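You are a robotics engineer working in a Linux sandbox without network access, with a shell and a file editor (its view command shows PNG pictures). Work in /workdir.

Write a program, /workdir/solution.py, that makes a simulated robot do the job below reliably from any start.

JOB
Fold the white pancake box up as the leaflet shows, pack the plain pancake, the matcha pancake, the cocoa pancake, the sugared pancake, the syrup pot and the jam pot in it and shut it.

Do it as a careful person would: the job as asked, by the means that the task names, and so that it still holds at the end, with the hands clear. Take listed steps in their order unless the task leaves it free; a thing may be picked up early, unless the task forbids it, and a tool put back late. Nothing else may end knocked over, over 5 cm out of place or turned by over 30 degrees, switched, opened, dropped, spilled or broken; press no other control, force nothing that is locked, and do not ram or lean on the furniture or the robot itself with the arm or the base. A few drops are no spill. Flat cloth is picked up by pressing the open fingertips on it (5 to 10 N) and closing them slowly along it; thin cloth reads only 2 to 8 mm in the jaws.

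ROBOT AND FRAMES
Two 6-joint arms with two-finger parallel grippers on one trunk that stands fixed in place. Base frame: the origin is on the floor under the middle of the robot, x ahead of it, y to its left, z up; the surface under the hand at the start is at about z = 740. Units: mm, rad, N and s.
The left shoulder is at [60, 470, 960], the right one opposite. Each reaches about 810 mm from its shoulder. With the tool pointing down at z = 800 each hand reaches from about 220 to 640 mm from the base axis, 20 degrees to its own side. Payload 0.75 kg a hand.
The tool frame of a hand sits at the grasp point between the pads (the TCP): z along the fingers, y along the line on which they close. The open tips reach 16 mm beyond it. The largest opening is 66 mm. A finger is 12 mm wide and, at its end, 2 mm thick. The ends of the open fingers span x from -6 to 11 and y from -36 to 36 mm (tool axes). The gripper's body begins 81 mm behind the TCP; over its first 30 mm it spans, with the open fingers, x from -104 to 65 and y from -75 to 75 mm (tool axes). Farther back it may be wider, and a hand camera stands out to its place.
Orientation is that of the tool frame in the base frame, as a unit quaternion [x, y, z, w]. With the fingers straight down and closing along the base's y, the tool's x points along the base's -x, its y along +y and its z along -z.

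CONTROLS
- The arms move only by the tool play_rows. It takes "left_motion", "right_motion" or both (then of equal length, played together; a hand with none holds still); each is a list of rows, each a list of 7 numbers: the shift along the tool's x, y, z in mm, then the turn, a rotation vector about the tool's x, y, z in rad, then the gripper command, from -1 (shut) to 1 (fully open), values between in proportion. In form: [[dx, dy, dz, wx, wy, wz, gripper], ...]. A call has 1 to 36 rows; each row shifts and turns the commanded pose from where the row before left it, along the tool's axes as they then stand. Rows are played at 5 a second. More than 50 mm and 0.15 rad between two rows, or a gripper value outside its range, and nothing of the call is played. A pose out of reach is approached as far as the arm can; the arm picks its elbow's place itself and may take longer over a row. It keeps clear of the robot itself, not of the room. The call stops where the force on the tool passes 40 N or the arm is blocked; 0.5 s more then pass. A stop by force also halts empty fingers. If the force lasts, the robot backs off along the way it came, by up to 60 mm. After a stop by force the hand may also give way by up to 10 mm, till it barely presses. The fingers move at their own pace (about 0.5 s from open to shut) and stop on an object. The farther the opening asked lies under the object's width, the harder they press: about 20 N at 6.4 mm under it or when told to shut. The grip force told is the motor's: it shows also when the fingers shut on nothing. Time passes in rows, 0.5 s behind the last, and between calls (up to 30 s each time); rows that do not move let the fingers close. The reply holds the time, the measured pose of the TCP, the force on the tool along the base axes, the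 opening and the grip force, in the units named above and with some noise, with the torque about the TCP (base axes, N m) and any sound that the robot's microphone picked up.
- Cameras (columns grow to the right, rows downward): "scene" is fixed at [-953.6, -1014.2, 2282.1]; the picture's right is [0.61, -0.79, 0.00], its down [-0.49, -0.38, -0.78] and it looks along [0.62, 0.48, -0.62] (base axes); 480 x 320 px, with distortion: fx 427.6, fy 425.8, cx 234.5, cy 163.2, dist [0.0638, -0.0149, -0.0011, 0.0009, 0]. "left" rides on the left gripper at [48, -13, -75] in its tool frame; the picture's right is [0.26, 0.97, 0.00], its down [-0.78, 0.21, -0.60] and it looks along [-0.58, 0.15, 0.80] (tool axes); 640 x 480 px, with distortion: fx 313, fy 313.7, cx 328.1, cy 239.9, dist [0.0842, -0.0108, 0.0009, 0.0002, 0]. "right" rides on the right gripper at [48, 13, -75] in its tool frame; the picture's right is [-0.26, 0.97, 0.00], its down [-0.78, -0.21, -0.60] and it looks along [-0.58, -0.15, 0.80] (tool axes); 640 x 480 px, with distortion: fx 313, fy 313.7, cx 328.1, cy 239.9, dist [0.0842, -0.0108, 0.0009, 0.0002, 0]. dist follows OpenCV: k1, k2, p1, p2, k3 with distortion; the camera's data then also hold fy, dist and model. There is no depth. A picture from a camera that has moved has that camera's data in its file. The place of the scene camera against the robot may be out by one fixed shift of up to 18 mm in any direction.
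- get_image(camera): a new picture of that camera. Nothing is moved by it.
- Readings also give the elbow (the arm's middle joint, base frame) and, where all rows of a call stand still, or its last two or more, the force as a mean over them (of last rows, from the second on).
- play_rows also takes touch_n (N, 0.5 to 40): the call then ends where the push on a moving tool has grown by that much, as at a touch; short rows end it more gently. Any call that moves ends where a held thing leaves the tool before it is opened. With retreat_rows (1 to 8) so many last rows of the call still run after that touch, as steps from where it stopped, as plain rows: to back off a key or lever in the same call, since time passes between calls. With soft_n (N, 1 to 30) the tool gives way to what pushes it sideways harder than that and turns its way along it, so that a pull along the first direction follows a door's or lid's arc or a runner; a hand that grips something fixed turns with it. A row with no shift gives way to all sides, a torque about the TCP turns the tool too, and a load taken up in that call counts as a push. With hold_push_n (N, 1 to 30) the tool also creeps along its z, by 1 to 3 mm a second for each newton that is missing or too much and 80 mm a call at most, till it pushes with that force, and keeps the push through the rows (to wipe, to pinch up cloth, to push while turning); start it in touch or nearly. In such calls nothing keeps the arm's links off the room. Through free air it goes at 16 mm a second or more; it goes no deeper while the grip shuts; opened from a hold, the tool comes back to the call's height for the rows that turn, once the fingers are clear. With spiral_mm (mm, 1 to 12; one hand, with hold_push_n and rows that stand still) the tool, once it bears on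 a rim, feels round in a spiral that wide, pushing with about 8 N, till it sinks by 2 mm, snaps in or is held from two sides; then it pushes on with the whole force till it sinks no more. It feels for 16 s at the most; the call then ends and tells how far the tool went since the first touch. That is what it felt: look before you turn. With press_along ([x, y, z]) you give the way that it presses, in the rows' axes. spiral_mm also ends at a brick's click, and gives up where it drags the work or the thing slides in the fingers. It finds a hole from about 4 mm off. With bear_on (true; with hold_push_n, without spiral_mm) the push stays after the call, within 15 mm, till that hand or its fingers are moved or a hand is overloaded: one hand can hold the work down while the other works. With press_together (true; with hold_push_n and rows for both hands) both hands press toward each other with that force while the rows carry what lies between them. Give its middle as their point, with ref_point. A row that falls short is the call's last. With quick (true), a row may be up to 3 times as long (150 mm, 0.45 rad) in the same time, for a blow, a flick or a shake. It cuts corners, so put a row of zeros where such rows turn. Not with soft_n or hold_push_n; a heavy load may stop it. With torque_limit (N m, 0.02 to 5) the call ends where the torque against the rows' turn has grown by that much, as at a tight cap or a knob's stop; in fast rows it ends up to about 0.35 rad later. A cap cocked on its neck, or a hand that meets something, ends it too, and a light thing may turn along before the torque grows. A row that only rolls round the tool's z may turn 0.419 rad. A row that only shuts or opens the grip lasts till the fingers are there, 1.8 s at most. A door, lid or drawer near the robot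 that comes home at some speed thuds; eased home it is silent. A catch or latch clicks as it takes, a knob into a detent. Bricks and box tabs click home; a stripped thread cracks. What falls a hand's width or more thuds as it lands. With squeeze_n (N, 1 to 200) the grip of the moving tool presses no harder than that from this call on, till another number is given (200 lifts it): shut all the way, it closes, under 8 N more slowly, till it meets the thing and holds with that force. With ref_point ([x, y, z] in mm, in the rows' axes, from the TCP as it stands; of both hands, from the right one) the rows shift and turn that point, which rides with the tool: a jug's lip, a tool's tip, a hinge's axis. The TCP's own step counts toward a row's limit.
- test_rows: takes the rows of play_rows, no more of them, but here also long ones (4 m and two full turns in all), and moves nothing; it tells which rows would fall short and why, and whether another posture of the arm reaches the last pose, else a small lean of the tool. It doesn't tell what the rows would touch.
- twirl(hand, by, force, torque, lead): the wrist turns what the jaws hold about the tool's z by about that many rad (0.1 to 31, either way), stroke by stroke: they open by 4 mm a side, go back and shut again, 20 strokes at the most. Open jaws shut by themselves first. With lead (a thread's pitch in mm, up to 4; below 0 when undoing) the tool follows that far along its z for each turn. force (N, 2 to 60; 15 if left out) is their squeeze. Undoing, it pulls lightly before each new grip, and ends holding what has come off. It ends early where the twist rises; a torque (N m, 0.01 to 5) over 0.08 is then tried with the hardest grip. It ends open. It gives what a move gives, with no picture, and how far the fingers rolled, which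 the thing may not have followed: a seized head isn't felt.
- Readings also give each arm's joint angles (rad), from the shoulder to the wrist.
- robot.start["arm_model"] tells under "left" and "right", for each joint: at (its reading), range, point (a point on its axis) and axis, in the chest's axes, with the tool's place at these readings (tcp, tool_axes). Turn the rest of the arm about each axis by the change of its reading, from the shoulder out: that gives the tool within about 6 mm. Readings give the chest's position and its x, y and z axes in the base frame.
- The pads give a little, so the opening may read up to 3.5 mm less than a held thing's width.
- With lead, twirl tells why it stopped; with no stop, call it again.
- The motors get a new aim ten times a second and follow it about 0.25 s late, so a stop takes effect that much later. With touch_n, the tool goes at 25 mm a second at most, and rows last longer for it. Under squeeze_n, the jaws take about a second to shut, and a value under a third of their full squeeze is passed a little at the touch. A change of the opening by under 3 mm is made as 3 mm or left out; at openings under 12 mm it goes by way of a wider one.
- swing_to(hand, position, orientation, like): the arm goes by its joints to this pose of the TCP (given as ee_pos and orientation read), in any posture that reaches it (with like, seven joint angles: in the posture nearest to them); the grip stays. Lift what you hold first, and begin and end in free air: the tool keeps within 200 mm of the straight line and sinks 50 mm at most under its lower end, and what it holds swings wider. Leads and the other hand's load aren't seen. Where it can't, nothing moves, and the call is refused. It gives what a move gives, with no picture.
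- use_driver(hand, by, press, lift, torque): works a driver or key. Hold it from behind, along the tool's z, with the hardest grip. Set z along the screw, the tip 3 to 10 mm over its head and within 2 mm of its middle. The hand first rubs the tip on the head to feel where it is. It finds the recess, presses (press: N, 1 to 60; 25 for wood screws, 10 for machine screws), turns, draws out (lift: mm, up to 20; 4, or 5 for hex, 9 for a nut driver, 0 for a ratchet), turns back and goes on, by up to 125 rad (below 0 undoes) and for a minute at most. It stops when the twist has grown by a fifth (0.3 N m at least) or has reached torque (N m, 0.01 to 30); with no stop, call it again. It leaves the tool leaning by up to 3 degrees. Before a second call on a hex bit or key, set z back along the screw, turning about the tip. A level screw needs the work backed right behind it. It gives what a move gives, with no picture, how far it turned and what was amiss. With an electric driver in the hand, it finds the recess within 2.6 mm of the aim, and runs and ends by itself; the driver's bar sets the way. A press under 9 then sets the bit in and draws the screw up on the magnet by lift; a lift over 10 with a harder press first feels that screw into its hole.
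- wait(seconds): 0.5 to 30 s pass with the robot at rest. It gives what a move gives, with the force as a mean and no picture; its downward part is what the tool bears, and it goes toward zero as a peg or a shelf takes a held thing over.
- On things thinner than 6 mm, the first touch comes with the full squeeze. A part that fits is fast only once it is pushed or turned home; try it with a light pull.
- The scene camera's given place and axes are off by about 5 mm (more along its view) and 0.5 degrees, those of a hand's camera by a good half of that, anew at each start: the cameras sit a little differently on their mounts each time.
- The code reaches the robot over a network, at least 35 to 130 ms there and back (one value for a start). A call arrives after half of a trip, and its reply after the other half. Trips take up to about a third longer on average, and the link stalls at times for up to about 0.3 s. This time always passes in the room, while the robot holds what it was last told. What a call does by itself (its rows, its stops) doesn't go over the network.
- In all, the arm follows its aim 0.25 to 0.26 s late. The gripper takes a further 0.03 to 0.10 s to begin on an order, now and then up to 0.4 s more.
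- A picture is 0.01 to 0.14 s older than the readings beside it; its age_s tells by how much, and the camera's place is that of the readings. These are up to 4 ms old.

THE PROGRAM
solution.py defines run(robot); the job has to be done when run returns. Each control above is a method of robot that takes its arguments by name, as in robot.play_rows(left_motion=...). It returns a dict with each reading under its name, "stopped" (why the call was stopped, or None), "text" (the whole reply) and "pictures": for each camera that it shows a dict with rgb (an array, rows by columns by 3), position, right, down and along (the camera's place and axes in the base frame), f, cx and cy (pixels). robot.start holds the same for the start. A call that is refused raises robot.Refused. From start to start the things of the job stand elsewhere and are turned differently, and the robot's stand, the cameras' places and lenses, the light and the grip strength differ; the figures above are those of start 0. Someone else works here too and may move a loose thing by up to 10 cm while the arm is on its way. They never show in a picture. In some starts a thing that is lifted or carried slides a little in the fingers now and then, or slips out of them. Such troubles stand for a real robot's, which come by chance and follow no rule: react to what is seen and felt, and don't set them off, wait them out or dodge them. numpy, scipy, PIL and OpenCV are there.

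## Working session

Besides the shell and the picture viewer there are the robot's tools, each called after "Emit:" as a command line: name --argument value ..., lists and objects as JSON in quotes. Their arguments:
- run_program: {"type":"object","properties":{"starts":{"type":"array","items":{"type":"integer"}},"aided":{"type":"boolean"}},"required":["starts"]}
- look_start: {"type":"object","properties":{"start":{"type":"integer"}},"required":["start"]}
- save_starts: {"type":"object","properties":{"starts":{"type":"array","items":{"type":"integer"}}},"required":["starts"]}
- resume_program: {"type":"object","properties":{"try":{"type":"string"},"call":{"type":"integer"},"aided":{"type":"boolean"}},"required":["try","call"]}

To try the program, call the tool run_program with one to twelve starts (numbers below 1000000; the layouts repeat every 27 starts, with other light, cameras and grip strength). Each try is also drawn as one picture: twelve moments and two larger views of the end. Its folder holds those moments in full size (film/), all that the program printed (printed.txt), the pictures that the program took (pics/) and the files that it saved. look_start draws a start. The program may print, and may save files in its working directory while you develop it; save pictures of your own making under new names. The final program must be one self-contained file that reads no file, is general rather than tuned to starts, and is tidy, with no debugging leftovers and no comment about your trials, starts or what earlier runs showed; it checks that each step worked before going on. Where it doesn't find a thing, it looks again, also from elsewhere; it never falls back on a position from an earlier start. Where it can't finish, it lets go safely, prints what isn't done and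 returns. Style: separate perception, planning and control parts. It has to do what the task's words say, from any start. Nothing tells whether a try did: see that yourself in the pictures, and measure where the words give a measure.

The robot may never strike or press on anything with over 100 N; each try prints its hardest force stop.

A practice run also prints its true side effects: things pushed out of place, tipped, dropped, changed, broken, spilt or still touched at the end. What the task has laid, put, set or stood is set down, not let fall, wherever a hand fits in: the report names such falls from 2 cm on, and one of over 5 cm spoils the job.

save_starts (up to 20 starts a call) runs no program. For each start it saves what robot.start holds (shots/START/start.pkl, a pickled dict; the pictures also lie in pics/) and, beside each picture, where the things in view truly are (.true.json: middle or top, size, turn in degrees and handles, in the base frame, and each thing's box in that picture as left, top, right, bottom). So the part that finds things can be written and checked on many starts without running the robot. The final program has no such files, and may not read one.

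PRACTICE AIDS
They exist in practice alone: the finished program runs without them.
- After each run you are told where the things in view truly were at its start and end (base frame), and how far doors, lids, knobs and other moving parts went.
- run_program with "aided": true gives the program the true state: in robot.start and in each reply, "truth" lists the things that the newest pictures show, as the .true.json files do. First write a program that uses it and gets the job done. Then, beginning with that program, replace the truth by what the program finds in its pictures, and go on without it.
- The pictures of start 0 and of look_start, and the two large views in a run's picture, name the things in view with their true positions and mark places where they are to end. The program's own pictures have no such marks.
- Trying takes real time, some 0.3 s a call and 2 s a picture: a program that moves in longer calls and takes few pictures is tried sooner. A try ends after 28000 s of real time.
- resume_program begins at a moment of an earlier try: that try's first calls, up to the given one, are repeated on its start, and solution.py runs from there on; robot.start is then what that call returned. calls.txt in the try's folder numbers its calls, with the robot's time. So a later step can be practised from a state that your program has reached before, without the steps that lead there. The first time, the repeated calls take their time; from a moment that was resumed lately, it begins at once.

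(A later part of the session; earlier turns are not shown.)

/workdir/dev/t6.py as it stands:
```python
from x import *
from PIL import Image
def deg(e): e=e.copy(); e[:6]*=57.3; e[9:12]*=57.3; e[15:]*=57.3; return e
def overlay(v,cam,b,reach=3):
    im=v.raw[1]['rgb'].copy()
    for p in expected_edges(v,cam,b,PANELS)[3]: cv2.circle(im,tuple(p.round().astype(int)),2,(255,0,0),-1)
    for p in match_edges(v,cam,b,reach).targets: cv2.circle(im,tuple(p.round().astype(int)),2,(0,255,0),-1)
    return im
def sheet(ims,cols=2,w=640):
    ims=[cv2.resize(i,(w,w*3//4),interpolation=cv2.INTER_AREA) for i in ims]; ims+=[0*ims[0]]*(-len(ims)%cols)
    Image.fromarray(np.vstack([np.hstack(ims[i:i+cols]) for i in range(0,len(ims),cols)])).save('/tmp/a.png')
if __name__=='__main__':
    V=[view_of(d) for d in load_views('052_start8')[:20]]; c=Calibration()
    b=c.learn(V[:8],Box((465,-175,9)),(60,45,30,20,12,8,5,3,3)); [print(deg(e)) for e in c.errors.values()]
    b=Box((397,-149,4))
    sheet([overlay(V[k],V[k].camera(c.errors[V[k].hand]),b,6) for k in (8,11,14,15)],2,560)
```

```bash
cd /workdir; cat src/00_geometry.py src/30_control.py
```

```text
"""Fold the pancake box, pack four pancakes and two pots in it and shut it.

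Parts: geometry and models, perception, control, planning, the job.
Lengths are in mm and forces in N; angles are in degrees, except the arms' joints (rad).
"""
import re
from collections import namedtuple

import cv2
import numpy as np
from scipy.linalg import block_diag
from scipy.spatial.transform import Rotation

# ======================================================================================
# Geometry and models
# ======================================================================================

TABLE = 740.0
HANDS = ("left", "right")


class Setback(Exception):
    """A move ended early, or a step did not come out as planned."""


def vec(*values):
    return np.array(values, float)


def unit(v):
    return v / np.linalg.norm(v, axis=-1, keepdims=True)


def sind(a):
    return np.sin(np.radians(a))


def cosd(a):
    return np.cos(np.radians(a))


def rot(rotvec):
    return cv2.Rodrigues(np.asarray(rotvec, float))[0]


def rotvec_of(matrix):
    return Rotation.from_matrix(matrix).as_rotvec()


def frame(rotation=np.eye(3), origin=(0, 0, 0)):
    T = np.eye(4)
    T[:3, :3], T[:3, 3] = rotation, origin
    return T


def inverse(T):
    return frame(T[:3, :3].T, -T[:3, :3].T @ T[:3, 3])


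def carry(T, points):
    return np.asarray(points, float) @ T[:3, :3].T + T[:3, 3]


def blend(A, B, t):
    turn = rot(t * rotvec_of(A[:3, :3].T @ B[:3, :3]))
    return frame(A[:3, :3] @ turn, A[:3, 3] + t * (B[:3, 3] - A[:3, 3]))


def apart(A, B):
    """Distance (mm) and angle (rad) between two frames."""
    return np.linalg.norm(B[:3, 3] - A[:3, 3]), np.linalg.norm(rotvec_of(A[:3, :3].T @ B[:3, :3]))


def on_table(x, y, yaw):
    return frame(rot([0, 0, np.radians(yaw)]), (x, y, TABLE))


def pointing(heading, tilt, camera):
    """Tool axes: fingers tilted from straight down toward `heading`, camera on the side `camera`."""
    down = rot([0, 0, np.radians(camera)]) @ np.diag([1.0, -1.0, -1.0])
    return rot(np.radians(tilt) * vec(sind(heading), -cosd(heading), 0)) @ down


SHOULDER = {"left": vec(60, 470, 960), "right": vec(60, -470, 960)}
UPPER_ARM, FOREARM, WRIST_TO_TCP = 305.9, 300.0, 200.0
TIP = frame(origin=(3.4, 0, 16))  # midway between the fingertips, in the tool frame


def forward(hand, q):
    """The tool frame and its Jacobian at the joint angles q."""
    links = [np.eye(3)]
    for angle, axis in zip(q, (2, 1, 1, 2, 1, 2)):
        links.append(links[-1] @ rot(angle * np.eye(3)[axis]))
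    elbow = SHOULDER[hand] + UPPER_ARM * links[2][:, 2]
    wrist = elbow + FOREARM * links[3][:, 2]
    tcp = wrist + WRIST_TO_TCP * links[6][:, 2]
    axes = np.array([link[:, k] for link, k in zip(links[1:], (2, 1, 1, 2, 1, 2))])
    pivots = np.array([SHOULDER[hand], SHOULDER[hand], elbow, wrist, wrist, wrist])
    return frame(links[6], tcp), np.c_[np.cross(axes, tcp - pivots), axes].T


def backward(hand, T, straightest=1.0):
    """Joint angles that give the tool frame T, or stretch toward it till the elbow's cosine is `straightest`."""
    wrist = T[:3, 3] - WRIST_TO_TCP * T[:3, 2] - SHOULDER[hand]
    cosine = (wrist @ wrist - UPPER_ARM**2 - FOREARM**2) / (2 * UPPER_ARM * FOREARM)
    elbow = np.arccos(np.clip(cosine, -1, straightest))
    waist = np.arctan2(wrist[1], wrist[0])
    shoulder = np.arctan2(np.hypot(*wrist[:2]), wrist[2]) - np.arctan2(
        FOREARM * np.sin(elbow), UPPER_ARM + FOREARM * np.cos(elbow))
    M = (rot([0, 0, waist]) @ rot([0, shoulder + elbow, 0])).T @ T[:3, :3]
    return vec(waist, shoulder, elbow, np.arctan2(M[1, 2], M[0, 2]),
               np.arccos(np.clip(M[2, 2], -1, 1)), np.arctan2(M[2, 1], -M[2, 0]))


def mount(hand, error):
    """How the arm's foot truly sits, against where it is said to."""
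    turn = rot(error[15:18])
    return frame(turn, SHOULDER[hand] - turn @ SHOULDER[hand] + error[12:15])


def true_tool(hand, q, error):
    """`error` holds six joint offsets, then shift and turn of the camera and of the arm's foot."""
    return mount(hand, error) @ forward(hand, q + error[:6])[0]


# The blank in its own frame: u across, v from the lid to the front wall, z up from the table.
CARD = 3.0
Panel = namedtuple("Panel", "parent hinge outward outline")


def mirrored(half):
    return half + [(-u, v) for u, v in reversed(half)]


def make_panels():
    panels = {
        "base": Panel(None, (0, 0), (0, 1), mirrored([(101.5, 81.5), (101.5, -81.5)])),
        "front": Panel("base", (0, 81.5), (0, 1), mirrored([(103.2, 135.7), (103.2, 87), (101.5, 81.5)])),
        "top": Panel("front", (0, 134.6), (0, 1), mirrored([(99.1, 141.4), (99.1, 134.6)])),
        "inner": Panel("top", (0, 141.4), (0, 1), mirrored([(96, 192.6), (99.1, 141.4)])),
        "back": Panel("base", (0, -81.5), (0, -1), mirrored([(101.6, -81.5), (101.6, -135.5)])),
        "lid": Panel("back", (0, -134.6), (0, -1), mirrored([(98, -134.6), (98, -288.6)])),
        "flap": Panel("lid", (0, -287.6), (0, -1), mirrored([(92.8, -287.6), (81, -332.9)])),
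    }
    paired = {
        "side": Panel("base", (101.5, 0), (1, 0), [(101.5, 79.1), (154.6, 79.1), (154.6, -79.1), (101.5, -79.1)]),
        "front ear": Panel("side", (129, 78.3), (0, 1),
                           [(104.8, 78.3), (104.8, 138.4), (143, 138.4), (153, 118.5), (153, 78.3)]),
        "back ear": Panel("side", (129, -78.3), (0, -1),
                          [(153, -78.3), (153, -118.5), (143, -138.4), (104.8, -138.4), (104.8, -78.3)]),
        "wing": Panel("lid", (97, -227), (1, 0),
                      [(97, -141), (106.2, -142.8), (115.2, -148.6), (124.3, -158.6), (133.4, -172.8),
                       (142.3, -190.2), (142.3, -263.8), (97, -281.4)]),
    }
    for which, s in (("near ", -1), ("far ", 1)):
        for name, (parent, hinge, outward, outline) in paired.items():
            panels[which + name] = Panel(which + parent if parent == "side" else parent,
                                         (s * hinge[0], hinge[1]), (s * outward[0], outward[1]),
                                         [(s * u, v) for u, v in outline])
    return panels


PANELS = make_panels()
SIDES = ("far side", "near side")
BACK_EARS = ("far back ear", "near back ear")
FRONT_EARS = ("far front ear", "near front ear")
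WINGS = ("near wing", "far wing")
SLOTS = [[(s * 37.8, 72.8), (s * 74.5, 72.8), (s * 74.5, 77.4), (s * 37.8, 77.4)] for s in (-1, 1)]
TABS = [[(s * 38.6, 192.6), (s * 40.3, 195.7), (s * 71.9, 195.7), (s * 73.6, 192.6)] for s in (-1, 1)]


class Box:
    """Where the box lies (x, y, yaw) and how far each of its creases is folded."""

    def __init__(self, place, folds=None):
        self.place = np.array(place, float)
        self.folds = dict(folds or dict.fromkeys(PANELS, 0.0))

    @property
    def pose(self):
        return on_table(*self.place)

    def folded(self, changes):
        return Box(self.place, {**self.folds, **changes})

    def panel(self, name):
        """The frame that takes points of the flat blank to their place on this panel (box frame)."""
        parent, hinge, outward, _ = PANELS[name]
        if parent is None:
            return np.eye(4)
        pivot = vec(*hinge, CARD / 2)
        turn = rot(np.radians(self.folds[name]) * vec(outward[1], -outward[0], 0))
        return self.panel(parent) @ frame(turn, pivot - turn @ pivot)


# ======================================================================================
# Control
# ======================================================================================

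# A way point: fingertip frame, opening, and the force that the fingertips are to exert.
Way = namedtuple("Way", "pose grip force", defaults=(None, np.zeros(3)))

JOINT_STIFFNESS = vec(90, 260, 250, 60, 160, 30)  # N m / rad
OPEN = 66.0
KNUCKLES = [(0, 75, -81), (0, -75, -81), (65, 0, -81), (-104, 0, -95)]  # the gripper's widest points
TRUNK_FRONT, TRUNK_TOP = 182.0, TABLE + 95


class Arm:
    """One soft arm: what it was told, where it is, and how far its command has to lead."""

    def __init__(self, hand, reply):
        self.hand = hand
        self.error = np.zeros(18)
        self.read(reply)
        self.command = self.reading
        self.heading = np.zeros(6)
        self.trim = np.zeros(3)
        self.goal = Way(self.tip, min(self.width, OPEN))

    def read(self, reply):
        turn = Rotation.from_quat(reply[self.hand + "_orientation"]).as_matrix()
        self.reading = frame(turn, reply[self.hand + "_ee_pos"])
        self.joints = backward(self.hand, self.reading)
        self.width = reply[self.hand + "_gripper_width"]
        self.force = vec(*reply[self.hand + "_contact_force"])

    @property
    def tip(self):
        return true_tool(self.hand, self.joints, self.error) @ TIP

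    def joints_for(self, tip):
        tool = inverse(mount(self.hand, self.error)) @ tip @ inverse(TIP)
        return backward(self.hand, tool, cosd(10)) - self.error[:6]

    def lead(self, q, force):
        """The command that gets the joints to q against sag and friction, exerting `force`."""
        lever = 306 * np.sin(q[1]) + 200 * np.sin(q[1] + q[2])
        T, jacobian = forward(self.hand, q)
        friction = vec(3, 8 + 0.035 * lever, 8, 3.5, 3.5, 0)
        sag = vec(0, -3 - 0.054 * lever, -5, 0.048 * jacobian[2, 3], 0.027 * jacobian[2, 4] - 1, 0)
        push = jacobian[:3].T @ force / JOINT_STIFFNESS
        twist = jacobian @ (self.heading * friction + sag + push) / 1000
        return frame(rot(twist[3:]) @ T[:3, :3], T[:3, 3] + twist[:3] + self.trim)

    def ease(self, way):
        """What the arm has to spare there: degrees to its stops and to a straight wrist, mm to the trunk."""
        command = self.lead(self.joints_for(way.pose), way.force)
        q = np.degrees(backward(self.hand, command))
        x, _, z = np.maximum(carry(command, KNUCKLES) - (0, 0, TRUNK_TOP), 0).T
        return min(3 * (82 - q[1]), 1.5 * (q[2] - 14), 170 - abs(q[3]), 2 * (q[4] - 7), 2 * (126 - q[4]), 173 - abs(q[5]),
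                   *(x - TRUNK_FRONT + z / 2 + z**2 / 60))

    def commands(self, path):
        """(command, opening) for each point of a dense path, and two more to come to rest."""
        out, before = [], self.joints_for(self.goal.pose)
        for way in path:
            q = self.joints_for(way.pose)
            self.heading = np.clip(self.heading + (q - before) / 0.001, -1, 1)
            out.append((self.lead(q, way.force), way.grip))
            before = q
        self.goal, self.heading = path[-1], np.zeros(6)
        return out + [out[-1], (self.lead(before, self.goal.force), self.goal.grip)]

    def densify(self, ways, step):
        path, last = [], self.goal
        for way in ways:
            way = way._replace(grip=last.grip) if way.grip is None else way
            shift, turn = apart(last.pose, way.pose)
            rolls = [self.joints_for(end.pose)[5] for end in (last, way)]
            if turn > 0.5:
                turn = max(turn, abs(rolls[1] - rolls[0]))
            count = int(max(shift / step, turn / min(0.13, step / 110), np.linalg.norm(way.force - last.force) / 7)) + 1
            for t in np.arange(1, count + 1) / count:
                pose = blend(last.pose, way.pose, t)
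                if turn > 0.5:  # the wrist has to roll the way round that its stops allow
                    fingers = unit(last.pose[:3, 2] + t * (way.pose[:3, 2] - last.pose[:3, 2]))
                    pose[:3, :3] = Rotation.align_vectors([fingers], [pose[:3, 2]])[0].as_matrix() @ pose[:3, :3]
                    pose = pose @ frame(rot([0, 0, rolls[0] + t * (rolls[1] - rolls[0]) - self.joints_for(pose)[5]]))
                path.append(Way(pose, way.grip, last.force + t * (way.force - last.force)))
            last = way
        return path

    def row_to(self, command, grip):
        step = inverse(self.command) @ command
        self.command = command
        return [*map(float, step[:3, 3]), *map(float, rotvec_of(step[:3, :3])),
                float(np.clip(2 * grip / OPEN - 1, -1, 1))]


class Rig:
    """Both arms and the link to the robot."""

    def __init__(self, robot):
        self.robot = robot
        self.reply = robot.start
        self.arms = {hand: Arm(hand, robot.start) for hand in HANDS}
        self.eyes = {hand: inverse(arm.reading) @ camera_frame(robot.start["pictures"][hand])
                     for hand, arm in self.arms.items()}
        self.clicks = 0

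    def view(self, hand):
        picture = self.robot.get_image(camera=hand)["pictures"][hand]
        return View(hand, picture, self.eyes[hand], self.arms[hand].width)

    def correct(self, errors):
        for hand, arm in self.arms.items():
            arm.error = errors[hand]
            arm.goal = arm.goal._replace(pose=arm.tip)

    def dwell(self, seconds):
        self.take(self.robot.wait(seconds=seconds))

    def take(self, reply):
        self.reply = reply
        self.clicks += reply["text"].count("click")
        for arm in self.arms.values():
            arm.read(reply)

    def move(self, step=20, squeeze=None, carrying=False, **ways):
        """Take the named hands through their way points, `step` mm a row."""
        paths = {hand: self.arms[hand].densify(points, step) for hand, points in ways.items()}
        plans = {hand: self.arms[hand].commands(path) for hand, path in paths.items()}
        ticks, last = [], {hand: self.arms[hand].command for hand in plans}
        for i in range(max(map(len, plans.values()))):
            aims = {hand: plan[min(i, len(plan) - 1)] for hand, plan in plans.items()}
            parts = 1 + max(int(max(np.divide(apart(last[hand], aims[hand][0]), (48, 0.145)))) for hand in aims)
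            ticks += [{hand: (blend(last[hand], aim, (k + 1) / parts), grip) for hand, (aim, grip) in aims.items()}
                      for k in range(parts)]
            last = {hand: aim for hand, (aim, _) in aims.items()}
        self.play(ticks, {} if squeeze is None else {"squeeze_n": squeeze}, carrying)
        for arm in map(self.arms.get, plans):
            if arm.goal.pose[2, 3] > TABLE + 90 and not arm.goal.force.any():
                arm.trim += 0.2 * np.clip((arm.goal.pose - arm.tip)[:3, 3], -3, 3)

    def play(self, ticks, options, carrying):
        """Play commands, 36 a call. Card that gives way between the jaws ends a call, but not the move."""
        while ticks:
            hands = list(ticks[0])
            motions = {hand + "_motion": [self.arms[hand].row_to(*tick[hand]) for tick in ticks[:36]] for hand in hands}
            self.take(self.robot.play_rows(**motions, **options))
            stop, short = self.reply["stopped"], "out of reach" in self.reply["text"]
            if not stop and not short:
                ticks = ticks[36:]
                continue
            harmless = not short and not carrying and "left the tool" in stop
            row = re.search(r"row (\d+)", stop or "")
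            done = min(len(ticks), int(row.group(1)) if row else 36)
            for hand in hands:
                if harmless:
                    self.swing(hand, ticks[done - 1][hand][0])
                else:
                    self.anchor(hand)
            for hand in set(HANDS) - set(hands) if stop else ():  # a stop resets both arms' commands
                self.swing(hand, self.arms[hand].command)
            if not harmless:
                raise Setback(stop or "a pose is out of reach")
            ticks = ticks[done:]

    def swing(self, hand, command):
        for _ in range(3):
            self.take(self.robot.swing_to(hand=hand, position=command[:3, 3].tolist(),
                                          orientation=Rotation.from_matrix(command[:3, :3]).as_quat().tolist(),
                                          like=self.reply[hand + "_joint angles"]))
            if not self.reply["stopped"]:
                self.arms[hand].command = command
                return
        raise Setback(f"the {hand} arm is held up")

    def anchor(self, hand):
        """Give the arm an absolute command where it is, so that the rows start from a known one."""
        arm = self.arms[hand]
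        self.swing(hand, arm.lead(arm.joints, np.zeros(3)))
        arm.goal = Way(arm.tip, arm.goal.grip)

    def settle(self, hand, within=1.2, tries=2):
        """Work off what is left between a free hand and its goal."""
        arm = self.arms[hand]
        for _ in range(tries):
            if apart(arm.tip, arm.goal.pose)[0] < within:
                break
            missing = arm.joints_for(arm.goal.pose) - arm.joints
            arm.heading = np.clip(missing / 0.0015, -1, 1)
            self.move(**{hand: [arm.goal]})
```

```bash
cd /workdir; cat src/20_see.py src/25_items.py
```

```text
# ======================================================================================
# Perception
# ======================================================================================

def camera_frame(picture):
    axes = Rotation.from_matrix(np.c_[picture["right"], picture["down"], picture["along"]])
    return frame(axes.as_matrix(), picture["position"])


def warmth(rgb):
    return np.log(rgb[..., 0] / rgb[..., 2])


class View:
    """A hand camera's picture, with the fingers blanked out, and the joint angles it was taken at."""

    def __init__(self, hand, picture, eye, opening):
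        self.hand, self.eye = hand, eye
        self.joints = backward(hand, camera_frame(picture) @ inverse(eye))
        self.focal = vec(picture["f"], picture.get("fy", picture["f"]))
        self.centre = vec(picture["cx"], picture["cy"])
        self.dist = vec(*picture.get("dist", np.zeros(5)))
        self.rgb = cv2.GaussianBlur(picture["rgb"].astype(np.float32), (0, 0), 0.7) + 4
        self.rgb[self.fingers(opening)] = np.nan

    def fingers(self, opening):
        height, width = self.rgb.shape[:2]
        pixels = np.stack(np.meshgrid(np.arange(4, width, 8), np.arange(4, height, 8)), -1)
        x, y, z = carry(self.eye, self.rays(pixels)[..., None, :] * np.arange(24, 130, 2)[:, None]).T
        back, out = 16 - z, abs(y) - opening / 2
        ridge = 11 + 0.33 * back + 0.5 * np.clip(back - 48, 0, 14) - 0.25 * out
        inside = (back > -2) & (out > -2.5) & (out < 5 + 0.55 * back) & (x > -3 - 0.22 * back) & (x < ridge)
        return cv2.resize(np.uint8(inside.any(0).T) * 255, (width, height)) > 0

    def camera(self, error):
        eye = frame(rot(error[9:12]) @ self.eye[:3, :3], self.eye[:3, 3] + error[6:9])
        return true_tool(self.hand, self.joints, error) @ eye

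    def rays(self, pixels):
        flat = ((pixels - self.centre) / self.focal).reshape(-1, 1, 2)
        flat = cv2.undistortPoints(flat, np.eye(3), self.dist)[:, 0]
        return unit(np.c_[flat, np.ones(len(flat))]).reshape(*pixels.shape[:-1], 3)

    def project(self, points):
        """Pixels of points given in the camera's frame."""
        x, y = np.moveaxis(np.clip(points[..., :2] / np.maximum(points[..., 2:], 1), -1.7, 1.7), -1, 0)
        k1, k2, p1, p2, k3 = self.dist
        r = x * x + y * y
        radial = 1 + r * (k1 + r * (k2 + r * k3))
        radial = np.where(r < 2.5, radial, 1)
        return np.stack([x * radial + 2 * p1 * x * y + p2 * (r + 2 * x * x),
                         y * radial + 2 * p2 * x * y + p1 * (r + 2 * y * y)], -1) * self.focal + self.centre

    def colours(self, pixels):
        """Colours at a grid of pixels; NaN where nothing is seen."""
        return cv2.remap(self.rgb, np.float32(pixels), None, cv2.INTER_LINEAR, borderValue=(np.nan,) * 3)

    def colours_at(self, error, points):
        return self.colours(self.project(carry(inverse(self.camera(error)), points)))


# ---- The box's edges: white faces against brown cut edges and the brown table ----------------

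NOTHING, FACE, CUT = range(3)
Slab = namedtuple("Slab", "panel normals offsets kinds")
Matches = namedtuple("Matches", "panels points normals targets tried")


def sides_of(outline):
    corners = np.array(outline, float)
    return list(zip(corners, np.roll(corners, -1, 0)))


def make_slab(name, outline):
    creases = [p for key, p in PANELS.items() if p.parent and name in (key, p.parent)]
    planes = [(0, 0, 1, CARD, FACE), (0, 0, -1, 0, FACE)]
    for a, b in sides_of(outline):
        normal = unit(vec(b[1] - a[1], a[0] - b[0]))
        normal *= np.sign(normal @ (a - np.mean(outline, 0)))
        creased = any(abs(((a + b) / 2 - p.hinge) @ p.outward) < 1.5 for p in creases)
        planes.append((*normal, 0, normal @ a, FACE if creased else CUT))
    planes = np.array(planes)
    return Slab(name, planes[:, :3], planes[:, 3], planes[:, 4])


def make_rims(shapes):
    """For each panel, points along its outline on both faces, each with a neighbour along the outline."""
    rims = {name: [] for name in PANELS}
    for name, outline in shapes:
        for a, b in sides_of(outline):
            count = int(np.linalg.norm(b - a) / 8)
            for t in (np.arange(count) + 0.5) / max(count, 1):
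                point = a + t * (b - a)
                rims[name] += [[(*point, z), (*(point + unit(b - a)), z)] for z in (0, CARD)]
    return {name: np.array(points) for name, points in rims.items()}


SHAPES = [(name, panel.outline) for name, panel in PANELS.items()] + [("inner", tab) for tab in TABS]
SLABS = [make_slab(*shape) for shape in SHAPES]
RIMS = make_rims(SHAPES + [("base", slot) for slot in SLOTS])


def trace(box, origin, rays):
    """What each ray meets first, and how far off (box frame)."""
    kinds, depths = np.full(len(rays), NOTHING), np.full(len(rays), np.inf)
    for slab in SLABS:
        T = box.panel(slab.panel)
        normals = slab.normals @ T[:3, :3].T
        slopes = normals @ rays.T + 1e-12
        cuts = (slab.offsets + normals @ (T[:3, 3] - origin))[:, None] / slopes
        entries = np.where(slopes < 0, cuts, -np.inf)
        entry = entries.max(0)
        hit = (entry > 0) & (entry < depths) & (entry < np.where(slopes > 0, cuts, np.inf).min(0))
        depths[hit], kinds[hit] = entry[hit], slab.kinds[entries[:, hit].argmax(0)]
    u, v, z = (origin + rays * np.minimum(depths, 1e4)[:, None]).T
    (u0, v0), _, (u1, v1), _ = SLOTS[1]
    kinds[(abs(u) > u0) & (abs(u) < u1) & (v > v0) & (v < v1) & (abs(z - CARD) < 0.01)] = CUT
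    return kinds, depths


def placed(box, panels, points):
    """Points of the flat blank, each on its panel, in the box's frame."""
    out = np.empty(points.shape)
    for name in set(panels):
        out[panels == name] = carry(box.panel(name), points[panels == name])
    return out


def expected_edges(view, camera, box, names):
    """The rim points at which the picture should turn from white to brown, and which way it does."""
    panels = np.concatenate([[name] * len(RIMS[name]) for name in names])
    pairs = np.concatenate([RIMS[name] for name in names])
    eye = inverse(box.pose) @ camera
    local = carry(inverse(eye), placed(box, panels, pairs))
    pixels, beside = np.moveaxis(view.project(local), 1, 0)
    normals = unit((beside - pixels)[:, ::-1] * (1, -1) + 1e-9)
    keep = np.flatnonzero(np.isfinite(view.colours(pixels[None])[0, :, 0]))
    if len(keep):
        probes = pixels[keep, None] + normals[keep, None] * vec(-4, -1.5, -0.1, 0.1, 1.5, 4)[:, None]
        kinds, depths = trace(box, eye[:3, 3], view.rays(probes).reshape(-1, 3) @ eye[:3, :3].T)
        white = kinds.reshape(-1, 6) == FACE
        falling = white[:, :3].all(1) & ~white[:, 3:5].any(1)
        rising = white[:, 3:].all(1) & ~white[:, 1:3].any(1)
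        normals[keep[rising]] *= -1
        bare = depths.reshape(-1, 6)[:, 2:4].min(1) > np.linalg.norm(local[keep, 0], axis=1) - 3
        keep = keep[(falling | rising) & bare]
    return panels[keep], pairs[keep, 0], normals[keep], pixels[keep]


def match_edges(view, camera, box, reach, names=PANELS):
    """Look for each expected edge within `reach` pixels."""
    panels, points, normals, pixels = expected_edges(view, camera, box, names)
    if not len(points):
        return Matches(panels, points, normals, pixels, pixels)
    step = max(0.5, reach / 30)
    offsets = np.arange(-round(reach / step) - 4, round(reach / step) + 5) * step
    rgb = view.colours(pixels[:, None] + normals[:, None] * offsets[:, None])
    mean = (rgb[:, :-2] + rgb[:, 1:-1] + rgb[:, 2:]) / 3
    inner, outer = mean[:, :-4], mean[:, 4:]
    drop = np.nan_to_num(inner[..., 2] - outer[..., 2])
    clear = drop > np.where(warmth(outer) - warmth(inner) > 0.1, 0.15, 0.24 if reach < 9 else 1) * inner[..., 2]
    peaks = (drop[:, 1:-1] >= drop[:, :-2]) & (drop[:, 1:-1] > drop[:, 2:]) & clear[:, 1:-1]
    merit = peaks * drop[:, 1:-1] * (1 - 0.4 * abs(offsets[4:-4]) / reach)
    found = np.flatnonzero(peaks.any(1))
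    best = merit[found].argmax(1)
    before, at, after = (drop[found, best + k] for k in range(3))
    shift = offsets[4:-4][best] + step * (after - before) / (2 * (2 * at - before - after))
    targets = pixels[found] + normals[found] * shift[:, None]
    return Matches(panels[found], points[found], normals[found], targets, pixels)


def misfit(view, camera, box, matches):
    local = carry(inverse(camera) @ box.pose, placed(box, matches.panels, matches.points))
    return ((view.project(local) - matches.targets) * matches.normals).sum(1)


def fit_edges(views, model, start, information, reaches, names=PANELS):
    """Fit the numbers from which `model` makes a view's camera and the box, from coarse to fine.

    Gives the numbers, how well they are known, and for each view the share of edges that were found.
    """
    x = start.copy()
    for reach in reaches:
        hessian, slope, shares = information.copy(), information @ (x - start), []
        for view in views:
            matches = match_edges(view, *model(x, view), reach, names)
            shares.append(len(matches.points) / max(len(matches.tried), 10))
            if len(matches.points) < 5:
                continue
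            errors = misfit(view, *model(x, view), matches)
            jacobian = np.array([misfit(view, *model(x + nudge, view), matches) - errors
                                 for nudge in 1e-4 * np.eye(len(x))]) / 1e-4
            weights = 1 / (1 + (4 * errors / reach) ** 2) / max(1, reach / 3) ** 2
            hessian += (jacobian * weights) @ jacobian.T
            slope += (jacobian * weights) @ errors
        x -= np.linalg.solve(hessian, slope)
    return x, hessian, np.array(shares)


class Calibration:
    """What is known of both arms' errors, learnt from pictures of the flat blank."""

    def __init__(self):
        spread = np.r_[np.radians([3] * 6), [4] * 3, np.radians([0.5] * 3), [5] * 3, np.radians([1] * 3)]
        self.errors = {hand: np.zeros(18) for hand in HANDS}
        self.information = np.diag(np.tile(spread, 2) ** -2.0)

    def learn(self, views, box, reaches):
        """Fit the errors and the blank's place. None, with nothing learnt, if the pictures disagree."""
        def model(x, view):
            return view.camera(x[3:].reshape(2, 18)[HANDS.index(view.hand)]), Box(x[:3])

        start = np.r_[box.place, self.errors["left"], self.errors["right"]]
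        x, hessian, shares = fit_edges(views, model, start, block_diag(np.eye(3) / 50**2, self.information), reaches)
        self.shares = shares
        for hand in HANDS:
            if np.percentile([share for share, view in zip(shares, views) if view.hand == hand], 30) < 0.5:
                return None
        self.errors = dict(zip(HANDS, x[3:].reshape(2, 18)))
        self.information = np.linalg.inv(np.linalg.inv(hessian)[3:, 3:])
        return Box(x[:3])


def rigid(name, loose=()):
    """A panel and what hangs on it, up to the creases in `loose`."""
    return (name, *(member for key, panel in PANELS.items() if panel.parent == name and key not in loose
                    for member in rigid(key, loose)))


def extent(pixels):
    """How many patches of the picture hold some of the pixels; edges that coincide count once."""
    return len(np.unique(np.int64(pixels // 7) @ (1000, 1)))


def evidence(view, camera, box, names, reach):
    matches = match_edges(view, camera, box, reach, names)
    return extent(matches.targets) - 0.45 * extent(matches.tried)


def follow_box(view, camera, box, creases, reaches, names=PANELS):
    """Fit the box's place and the named creases, from near by."""
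    def model(x, _):
        return camera, Box(x[:3], {**box.folds, **dict(zip(creases, x[3:]))})

    start = vec(*box.place, *(box.folds[name] for name in creases))
    spread = vec(1, 1, 0.4, *[2] * len(creases)) * reaches[0] / 3
    x, _, shares = fit_edges([view], model, start, np.diag(spread**-2), reaches, names)
    return model(x, view)[1], shares[0]


def seek_creases(view, camera, box, root, loose):
    """Try the creases in doubt that hang on `root` at all their angles, each alone and with what it carries."""
    def merit(option, names):
        change = sum(min(abs(option.folds[name] - box.folds[name]) / 8, 3) for name in names)
        return evidence(view, camera, option, names, 3.5) - change

    def likeliest(name, names):
        angles = np.arange(*loose[name], 2.0)
        merits = [merit(box.folded({name: angle}), names) for angle in angles]
        return angles[np.argmax(np.convolve(np.pad(merits, 2, "edge"), (1, 2, 3, 2, 1), "valid"))]

    for name in (name for name in loose if PANELS[name].parent in rigid(root, loose)):
        angles = {box.folds[name], *(likeliest(name, names) for names in {rigid(name, loose), rigid(name)})}
        box = max((seek_creases(view, camera, box.folded({name: angle}), name, loose) for angle in angles),
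                  key=lambda option: merit(option, PANELS))
    return box


def read_box(view, error, box, loose):
    """The box as the view shows it, and the share of its edges found. `loose` gives ranges for creases in doubt."""
    camera = view.camera(error)
    box, _ = follow_box(view, camera, box, (), (20, 12, 8, 8, 4), rigid("base", loose))
    return follow_box(view, camera, seek_creases(view, camera, box, "base", loose), list(loose), (8, 8, 6, 6, 4, 4, 3, 3))


def seek_box(view, error, box, loose):
    """As read_box, for a box that may lie a hand's breadth off."""
    def best(boxes, reach, count):
        return sorted(boxes, key=lambda b: -evidence(view, camera, b, names, reach))[:count]

    camera, names = view.camera(error), rigid("base", loose)
    steps = np.arange(-100, 101, 25)
    boxes = [Box(box.place + (dx, dy, turn), box.folds) for dx in steps for dy in steps for turn in (-14, 0, 14)]
    boxes = [follow_box(view, camera, b, (), (50, 35, 24, 14, 8), names)[0] for b in best(boxes, 28, 16)]
    return read_box(view, error, best(boxes, 4, 1)[0], loose)


# ---- The table from above ---------------------------------------------------------------------

Room = namedtuple("Room", "edge obstacles")
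CELL = 5.0
GRID = np.stack(np.meshgrid(np.arange(100, 800, CELL), np.arange(-700, 600, CELL), [TABLE + CARD], indexing="ij"), -1)[:, :, 0]


def map_table(views, errors):
    """For each view and cell of the table: -1 for wood, 1 for something pale, NaN if unseen."""
    layers = []
    for hand in HANDS:
        rgb = np.array([view.colours_at(errors[hand], GRID) for view in views if view.hand == hand])
        tone = warmth(rgb)
        tone[~(rgb.max(-1) > 0.45 * np.nanmedian(rgb[..., 0]))] = np.nan
        pale, wood = np.nanpercentile(tone, (8, 80))
        layers += list(np.sign((pale + wood) / 2 - tone))
    return np.array(layers)


def footprint(place, corner, shape):
    """The flat blank drawn into a grid of cells that begins at `corner`."""
    image = np.zeros(shape, np.uint8)
    for panel in PANELS.values():
        points = carry(on_table(*place), [(*point, 0) for point in panel.outline])[:, :2]
        cv2.fillPoly(image, [np.int32(np.round((points - corner) / CELL))[:, ::-1]], 1)
    return image


def disc(radius):
    return cv2.getStructuringElement(cv2.MORPH_ELLIPSE, (2 * radius + 1,) * 2)


def find_blank(layers):
    """Roughly where the flat blank lies: pale within its outline, wood around it."""
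    half = 80
    seen = np.pad(np.float32(np.nansum(layers, 0) / (np.isfinite(layers).sum(0) + 0.5)), half)
    best = (-np.inf, None)
    for yaw in range(-180, 180, 3):
        inside = footprint((0, 0, yaw), -half * CELL, (2 * half + 1,) * 2)
        around = cv2.dilate(inside, disc(8)) - inside
        scores = cv2.matchTemplate(seen, np.float32(inside / inside.sum() - around / around.sum()), cv2.TM_CCORR)
        cell = np.unravel_index(scores.argmax(), scores.shape)
        best = max(best, (scores[cell], (*GRID[cell][:2], yaw)))
    return Box(best[1])


def find_room(layers, box):
    """The table's near edge (x), and the places on it (x, y) that are neither wood nor the blank."""
    bare = cv2.dilate(footprint(box.place, GRID[0, 0, :2], GRID.shape[:2]), disc(2)) == 0
    wood = bare & ((layers < 0).sum(0) > 0.4 * np.isfinite(layers).sum(0))
    other = bare & ~wood & (layers > 0).any(0)
    edge = GRID[np.argmax(np.convolve(wood.sum(1) > np.maximum(other.sum(1), 25), np.ones(6), "valid") > 5), 0, 0]
    taken = cv2.morphologyEx(np.uint8(other & (GRID[..., 0] > edge + 25)), cv2.MORPH_OPEN, disc(2))
    return Room(edge, GRID[taken > 0][:, :2])


# ---- Pots and pancakes: round tops that are redder than the wood ---------------------------------

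Item = namedtuple("Item", "kind place merit")
TOPS = {"pot": 21.0, "pancake": 24.5}  # radii
TOP_LEVEL = TABLE + 28.0
SPOKES = np.array([(cosd(a), sind(a), 0) for a in range(0, 360, 8)])


def redness(rgb):
    return np.log(rgb[..., 0] / rgb[..., 1])


def rim_contrast(inner, outer, vivid):
    """How much a vivid colour fades or darkens from one side of a rim to the other."""
    fall = np.maximum(redness(inner) - redness(outer), np.log(inner[..., 0] / outer[..., 0]))
    return fall * (redness(inner) > vivid)


def fit_top(view, error, centre, radius, vivid):
    """Centre and radius of the rim near the given one, and the share of it that shows."""
    for reach in (4, 2.5, 2):
        offsets = np.arange(-reach - 1, reach + 1.1, 0.25)
        rgb = view.colours_at(error, centre + SPOKES[:, None] * (radius + offsets[:, None]))
        contrast = np.nan_to_num(rim_contrast(rgb[:, :-8], rgb[:, 8:], vivid))
        misses = offsets[4:-4][contrast.argmax(1)]
        terms, change = np.c_[SPOKES[:, :2], np.ones(len(SPOKES))], np.zeros(3)
        for _ in range(6):
            weights = (contrast.max(1) > 0.1) / (1 + (2 * (misses - terms @ change)) ** 2)
            change = np.linalg.solve(terms.T * weights @ terms + 0.1 * np.eye(3), terms.T * weights @ misses)
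        centre, radius = centre + (*change[:2], 0), radius + change[2]
    return centre, radius, np.mean(weights > 0.2)


def near(items, place, within):
    return [item for item in items if np.linalg.norm(item.place - place) < within]


def distinct(items):
    kept = []
    for item in sorted(items, key=lambda item: -item.merit):
        if not near(kept, item.place, 35):
            kept.append(item)
    return kept


def find_items(view, error):
    """The pots and pancakes that a view shows from above."""
    eye = view.camera(error)[:3, 3]
    span = np.arange(-1.2, 1.2, 1.5 / (eye[2] - TOP_LEVEL)) * (eye[2] - TOP_LEVEL)
    grid = np.stack(np.meshgrid(eye[0] + span, eye[1] + span, [TOP_LEVEL], indexing="ij"), -1)[:, :, 0]
    rgb = view.colours_at(error, grid)
    vivid = np.nanpercentile(redness(view.rgb), 8) + 0.31
    items = []
    for radius in TOPS.values():
        scores = np.zeros(grid.shape[:2], np.float32)
        for spoke in SPOKES[::2, :2]:
            inner, outer = (np.roll(rgb, np.int32(np.round(-spoke * r / 1.5)), (0, 1)) for r in (radius - 1.7, radius + 2))
            scores += np.clip(np.nan_to_num(rim_contrast(inner, outer, vivid)) / 0.25, 0, 1) / len(SPOKES[::2])
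        for centre in grid[(scores > 0.4) & (scores == cv2.dilate(scores, disc(10)))]:
            centre, size, share = fit_top(view, error, centre, radius, vivid)
            kind = min(TOPS, key=lambda kind: abs(TOPS[kind] - size))
            if share > 0.5 and abs(TOPS[kind] - size) < 2:
                items.append(Item(kind, centre[:2], share * unit(eye - centre)[2]))
    return distinct(items)
```

```bash
cd /workdir; cat solution.py; cat dev/x.py; cat dev/stub; cat dev/lg; cat dev/ed.py; cat dev/ov.py; ls dev runs | head -150
```

```text
import sys; sys.path.insert(0,'/workdir/dev')
import x
def run(robot): x.stages(robot,cheat=False,until='end')
"""dev harness: loads src, logs, checkpoints"""
import glob,sys,pickle,os,traceback,time
for _f in sorted(glob.glob('/workdir/src/*.py')): exec(compile(open(_f).read(),_f,'exec'))
np.set_printoptions(precision=1,suppress=True,linewidth=200)
CHEAT=[False]; VERB=[open(os.devnull,'w')]
def I(a): return '('+' '.join('%.0f'%(round(x)+0) for x in a)+')'
def myname(n):
    return n.replace('white pancake box ','').replace('right','near').replace('left','far').replace('lid wing','wing').replace('lid flap','flap').replace('wall top','top').replace(' wall','')
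def ab(n): return ''.join(w[0] for w in n.split()) if ' ' in n else n
def say(*a): print(*a); print(*a,file=VERB[0])
class Spy:
    """wraps the robot: keeps the truth and logs remarks"""
    def __init__(s,robot):
        s.r=robot; s.start=robot.start; s.Refused=robot.Refused; s.box=Box((0,0,0)); s.things={}; s.tilt=0; s.time=robot.start.get('time_s',0); s.see(robot.start); s.fresh=set()
    def see(s,x):
        s.fresh=set()
        for t in x.get('truth') or []:
            old=s.things.get(t['name'])
            if old and 'now' not in t and 'inside' not in t['name'] and np.linalg.norm(vec(*t['centre'][:2])-old['centre'][:2])>15: print('   jump',t['name'],I(old['centre']),I(t['centre']),t.get('tilt'),file=VERB[0])
            s.things[t['name']]=t
            if t['name']=='white pancake box': s.box.place=vec(*t['centre'][:2],(t['yaw']+360)%360-180); s.tilt=t.get('tilt',0)
            elif 'now' in t: s.box.folds[myname(t['name'])]=t['now']; s.fresh.add(myname(t['name']))
        if 'lid' in s.fresh and 'back' not in s.fresh:
            t=s.things['white pancake box lid']; d=carry(inverse(s.box.pose),t['centre'])-carry(inverse(s.box.pose),t['pivot'])
            s.box.folds['back']=np.degrees(np.arctan2(d[2],-d[1]))%360-s.box.folds['lid']; s.box.folds['back']=(s.box.folds['back']+90)%360-90; s.fresh.add('back')
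    def __getattr__(s,k):
        def f(**kw):
            x=getattr(s.r,k)(**kw); s.see(x); s.time=x.get('time_s',s.time)
            extra=[l for l in x['text'].split('\n') if not l.startswith(('left_','right_','chest','time_s','truth','stops so far')) and 'joints allow' not in l]
            if k!='get_image' and (extra or x['stopped']): say('   ! %.0f'%s.time,' / '.join(extra).replace(', approached as far as the arm can','')[:150])
            return x
        return f
    def state(s): return I(s.box.place)+(f" tilt {s.tilt}" if s.tilt else '')+' '+' '.join(f"{ab(n)} {v:.0f}" for n,v in s.box.folds.items() if abs(v)>0.9 and n in s.fresh)
def caller():
    return '<'.join(f'{f.name}:{f.lineno}' if i==0 else f.name for i,f in enumerate([f for f in traceback.extract_stack()[::-1] if '50_job' in f.filename and f.name not in('go','reach')][:1]))
def wrap(cls):
    def deco(new):
        old=getattr(cls,new.__name__); setattr(cls,new.__name__,lambda self,*a,**k:new(old,self,*a,**k))
    return deco
@wrap(Arm)
def commands(old,self,path):
    q=np.degrees([self.joints_for(w.pose) for w in path])
    if q[:,4].min()<9 or abs(q[:,3]).max()>150 or q[:,1].max()>80 or abs(q[:,5]).max()>168 or q[:,4].max()>123 or q[:,2].min()<12: say('   ~',caller(),self.hand,'j2 %.0f j3 %.0f j4 %.0f j5 %.0f..%.0f j6 %.0f'%(q[:,1].max(),q[:,2].min(),abs(q[:,3]).max(),q[:,4].min(),q[:,4].max(),abs(q[:,5]).max()))
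    return old(self,path)
@wrap(Rig)
def move(old,rig,**k):
    try: return old(rig,**k)
    finally:
        for h in HANDS:
            if h in k:
                a=rig.arms[h]; B=inverse(rig.robot.box.pose); g=carry(B,a.goal.pose[:3,3])
                print('%.0f'%rig.robot.time,caller(),h[0],I(g),'e'+I(carry(B,a.tip[:3,3])-g),'F'+I(B[:3,:3]@a.force),'w%.0f'%a.width,rig.robot.state(),file=VERB[0])
LAST={}
@wrap(Job)
def retreat(old,self):
    e=sys.exc_info()[1]
    if e: say('SETBACK %.0f'%self.rig.robot.time,str(e)[:60],[f.name+':%d'%f.lineno for f in traceback.extract_tb(e.__traceback__) if '50_job' in f.filename and f.name not in('attempt','go')],self.rig.robot.state())
    old(self)
@wrap(Job)
def crease(old,self,name,bend,*a):
    log=[]
    def b(n,angle): bend(n,angle); log.append('%.0f>%.0f'%(angle,self.box.folds[n]))
    try: old(self,name,b,*a)
    finally: say(' c',ab(name),*log)
@wrap(Job)
def drag(old,self,place,h): say(' drag',I(self.box.place),'>',I(place),len(h)); old(self,place,h)
@wrap(View)
def __init__(old,self,hand,pic,eye,opening): old(self,hand,pic,eye,opening); self.raw=(hand,dict(pic),eye,opening)
def keep(spy,tag,view,**k):
    hand,pic,eye,opening=view.raw; pic={**pic,'rgb':cv2.imencode('.png',pic['rgb'])[1]}
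    with open('views.pkl','ab') as f: pickle.dump(dict(tag=tag,raw=(hand,pic,eye,opening),time=spy.time,place=spy.box.place,folds=dict(spy.box.folds),fresh=set(spy.fresh),things=dict(spy.things),**k),f)
def watch(spy):
    G=globals(); rb,fi=read_box,find_items
    def read_box_(view,error,box,loose,*a):
        got,share=rb(view,error,box,loose,*a); keep(spy,'box '+caller(),view,error=error,prior=(box.place,box.folds),loose=loose); T=spy.box
        odd=[n for n in loose if spy.things and abs(got.folds[n]-T.folds[n])>(12 if n in('top','inner','flap') else 5)]
        if odd or share<0.5 or (spy.things and (abs(got.place-T.place-LAST['gauge'])>(4,4,2)).any()): print(' odd %.0f'%spy.time,view.hand[0],'d'+I(got.place-T.place-LAST['gauge']) if spy.things else '','s%.2f'%share,*[f"{ab(n)} {got.folds[n]:.0f}/{T.folds[n]:.0f}"+'?'*(n not in spy.fresh) for n in odd])
        (lambda *a:print(*a,file=VERB[0]))(' look %.0f'%spy.time,view.hand[0],I(got.place),'d'+I(got.place-T.place) if spy.things else '','s%.1f'%share,' '.join(f"{ab(n)} {got.folds[n]:.0f}"+(f"/{T.folds[n]:.0f}"+'?'*(n not in spy.fresh))*bool(spy.things) for n in loose))
        if CHEAT[0]:
            got=got.folded({n:T.folds[n] for n in loose if n in spy.fresh and abs(T.folds[n]-got.folds[n])>4}); share=1
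            if (abs(got.place-T.place-LAST['gauge'])>(4,4,2)).any(): got.place=T.place+LAST['gauge']
        return got,share
    def find_items_(view,error,*a):
        items=fi(view,error,*a); keep(spy,'items',view,error=error); T={k:vec(*v['centre'][:2]) for k,v in spy.things.items() if k.endswith(('pancake','pot'))}
        def name(it):
            if not T: return it.kind[:3]+I(it.place)
            k=min(T,key=lambda k:np.linalg.norm(T[k]-it.place)); return k[:3]+'!!'*(not k.endswith(it.kind))+I(it.place-T[k])
        print(' items %.0f'%spy.time,*map(name,items),file=VERB[0]); return items
    cp=choose_place
    def choose_place_(arms,room,work):
        p=cp(arms,room,work); (lambda *a:print(*a,file=VERB[0]))(' place',I(p),'spare %.0f'%spare(arms,room,work,p),'edge',room.edge); return p
    G['read_box'],G['find_items'],G['choose_place']=read_box_,find_items_,choose_place_
    @wrap(Calibration)
    def learn(old,self,views,box,reaches):
        for v in views: keep(spy,'calib',v)
        b=old(self,views,box,reaches); say(' calib',I(box.place),b and I(b.place),'true',I(spy.box.place),'shares',I(10*self.shares))
        if b: LAST['gauge']=b.place-spy.box.place
        return b
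def key(r): return '/workdir/ckpt/%.1f_%s.pkl'%(r['time_s'],'_'.join('%.0f'%x for x in [*r['left_ee_pos'],*r['right_ee_pos']]))
def ckpt(job,spy,name):
    rig=job.rig; rig.dwell(0.5)
    pickle.dump(({k:v for k,v in vars(job).items() if k!='rig'},{k:v for k,v in vars(rig).items() if k not in('robot','reply')},spy.box,spy.things,dict(LAST),name),open(key(rig.reply),'wb')); say('CKPT',name,'%.1f'%rig.reply['time_s'])
def restore(spy):
    if spy.time<0.1: return Job(spy),None
    num=lambda f:np.array(os.path.basename(f)[:-4].split('_'),float)*[10,1,1,1,1,1,1]
    f=min(sorted(glob.glob('/workdir/ckpt/*.pkl'),key=os.path.getmtime)[::-1],key=lambda f:np.linalg.norm(num(f)-num(key(spy.start))))
    j,r,spy.box,spy.things,last,name=pickle.load(open(f,'rb')); LAST.update(last)
    job=Job.__new__(Job); job.rig=Rig.__new__(Rig); vars(job).update({'items':[],'way_back':[],**j}); vars(job.rig).update(r,robot=spy,reply=spy.start); return job,name
def stages(robot,until=None,cheat=False):
    sys.stdout=open('log.txt','w',buffering=1); VERB[0]=open('verb.txt','w',buffering=1); spy=Spy(robot); watch(spy); job,at=restore(spy); CHEAT[0]=cheat
    body=[s for _,s in STEPS]; names=[f.__name__ for f in body]
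    try:
        for f in body[names.index(at)+1 if at else 0:]:
            job.attempt(f)
            if f.__name__=='pack' and spy.things: say(' packed',*[k[:3]+I(carry(inverse(spy.box.pose),t['centre']))+f" tilt {t['tilt']}"*bool(t['tilt']) for k,t in spy.things.items() if k.endswith(('pancake','pot'))])
            ckpt(job,spy,f.__name__)
            if f.__name__==until: break
        else: say('ALL DONE')
    except Setback as e: say('GIVEUP',e)
    except Exception: say(traceback.format_exc()[-900:])
    for c in ('left','right','scene'): spy.get_image(camera=c)
def load_views(run):
    V=[]
    with open(glob.glob(f'/workdir/runs/{run}*/views.pkl')[0],'rb') as f:
        while True:
            try: d=pickle.load(f)
            except EOFError: return V
            V.append(d)
def view_of(d):
    hand,pic,eye,opening=d['raw']; return View(hand,{**pic,'rgb':cv2.imdecode(pic['rgb'],1)},eye,opening)
def play(robot,fn,cheat=False):
    sys.stdout=open('log.txt','w',buffering=1); VERB[0]=open('verb.txt','w',buffering=1); spy=Spy(robot); watch(spy); job,at=restore(spy); CHEAT[0]=cheat
    def note(tag,*names):
        B=inverse(spy.box.pose)
        say(tag,*[h[0]+I(carry(B,a.tip[:3,3]))+'F'+I(B[:3,:3]@a.force)+'w%.1f'%a.width for h,a in job.rig.arms.items()],I(spy.box.place),'tilt %s'%spy.tilt if spy.tilt else '',*['%s %.1f'%(ab(n),spy.box.folds[n]) for n in names])
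    try: fn(job,note)
    except Setback as e: say('GIVEUP',e)
    except Exception: say(traceback.format_exc()[-900:])
    for c in ('left','right','scene'): spy.get_image(camera=c)
#!/bin/sh
# stub [until] [cheat]
printf "import sys; sys.path.insert(0,'/workdir/dev')\nimport x\ndef run(robot): x.stages(robot,cheat=${2:-False},until='$1')\n" > /workdir/solution.py
#!/usr/bin/env python3
import sys,glob,re
n=int(sys.argv[1]) if len(sys.argv)>1 else 1; skip=sys.argv[2] if len(sys.argv)>2 else None
for d in sorted(glob.glob('/workdir/runs/*'))[-n:]:
    print('==',d.split('/')[-1]); c={l.split()[1]:l.split()[0] for l in open(d+'/calls.txt') if 'wait' in l}; ck=[]; cr=[]
    for l in open(d+'/log.txt'):
        l=l.rstrip()
        if l.startswith('CKPT'): ck.append(l.split()[1].replace('fold_','')+'/'+c.get(l.split()[-1],'?')); continue
        if l.startswith(' c '): cr.append(l[3:]); continue
        if not(skip and re.search(skip,l)): print(l.replace(' look','')[:220])
    print(*cr,sep=', '); print(*ck)
"""tiny edit helper"""
import glob
def _f(k): return glob.glob(f'/workdir/src/{k}*.py')[0]
def rep(k,old,new):
    p=_f(k); s=open(p).read(); assert s.count(old)==1,(s.count(old),old); open(p,'w').write(s.replace(old,new))
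def cut(k,a,b,new):
    p=_f(k); s=open(p).read(); assert s.count(a)==1,(s.count(a),a); i=s.index(a); j=s.index(b,i+1); open(p,'w').write(s[:i]+new+s[j:])
"""ov.py run:time[:t]... : overlay of what read_box made of stored views (t: truth as prior)"""
from t6 import *
import x as X
ims=[]
for a in sys.argv[1:]:
    run,t,*k=a.split(':'); V=[d for d in load_views(run) if d['tag'].startswith('box')]
    d=min(V,key=lambda d:abs(d['time']-float(t))); v=view_of(d); b,s=X.read_box(v,d['error'],Box(d['prior'][0],d['folds'] if k else d['prior'][1]),d['loose'])
    print('%.0f'%d['time'],'s%.2f'%s,'d'+I(b.place-d['place']),*[f"{ab(n)} {b.folds[n]:.0f}/{d['folds'][n]:.0f}"+'?'*(n not in d['fresh']) for n in d['loose']]); ims.append(overlay(v,v.camera(d['error']),b))
sheet(ims,min(2,len(ims)),480 if len(ims)>1 else 640)
dev:
__pycache__
base.py
cal0.py
cal1.py
cal2.py
cal3.py
ctl.py
dry.py
e1.py
e2.py
ed.py
fit0.py
fr0.py
fr1.py
keepout.pkl
last.sh
lay.py
lg
mont.py
old_pinch.txt
ov.py
plot.py
reach.py
stub
stub_main.py
t1.py
t10.py
t11.py
t12.py
t13.py
t14.py
t15.py
t2.py
t3.py
t4.py
t5.py
t6.py
t7.py
t8.py
t9.py
vb
views.py
vis.py
x.py

runs:
003_start5
004_start5
005_start5
006_start5
007_start5
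008_start5
009_start5
010_start5
011_start5
012_start23
012_start5
012_start8
013_start5
014_start5
015_start5
016_start5
017_start5
018_start5
019_start5
020_start5
021_start5
022_start5
023_start5
024_start1
024_start5
025_start5
026_start13
026_start5
027_start5
028_start5
029_start5
030_start5
031_start5
032_start5
033_start5
034_start5
035_start5
036_start5
037_start5
038_start5
039_start5
040_start5
041_start5
042_start5
043_start5
044_start5
045_start5
046_start5
047_start5
048_start5
049_start5
050_start5
051_start5
052_start0
052_start14
052_start26
052_start8
053_start4
054_start24
055_start16
056_start0
056_start14
056_start8
057_start8
058_start8
059_start8
060_start8
061_start8
062_start8
063_start8
064_start8
065_start8
066_start0
066_start3
067_start0
067_start14
067_start21
067_start3
068_start14
069_start3
070_start3
071_start28
071_start29
071_start31
071_start33
071_start34
071_start41
071_start43
071_start53
```

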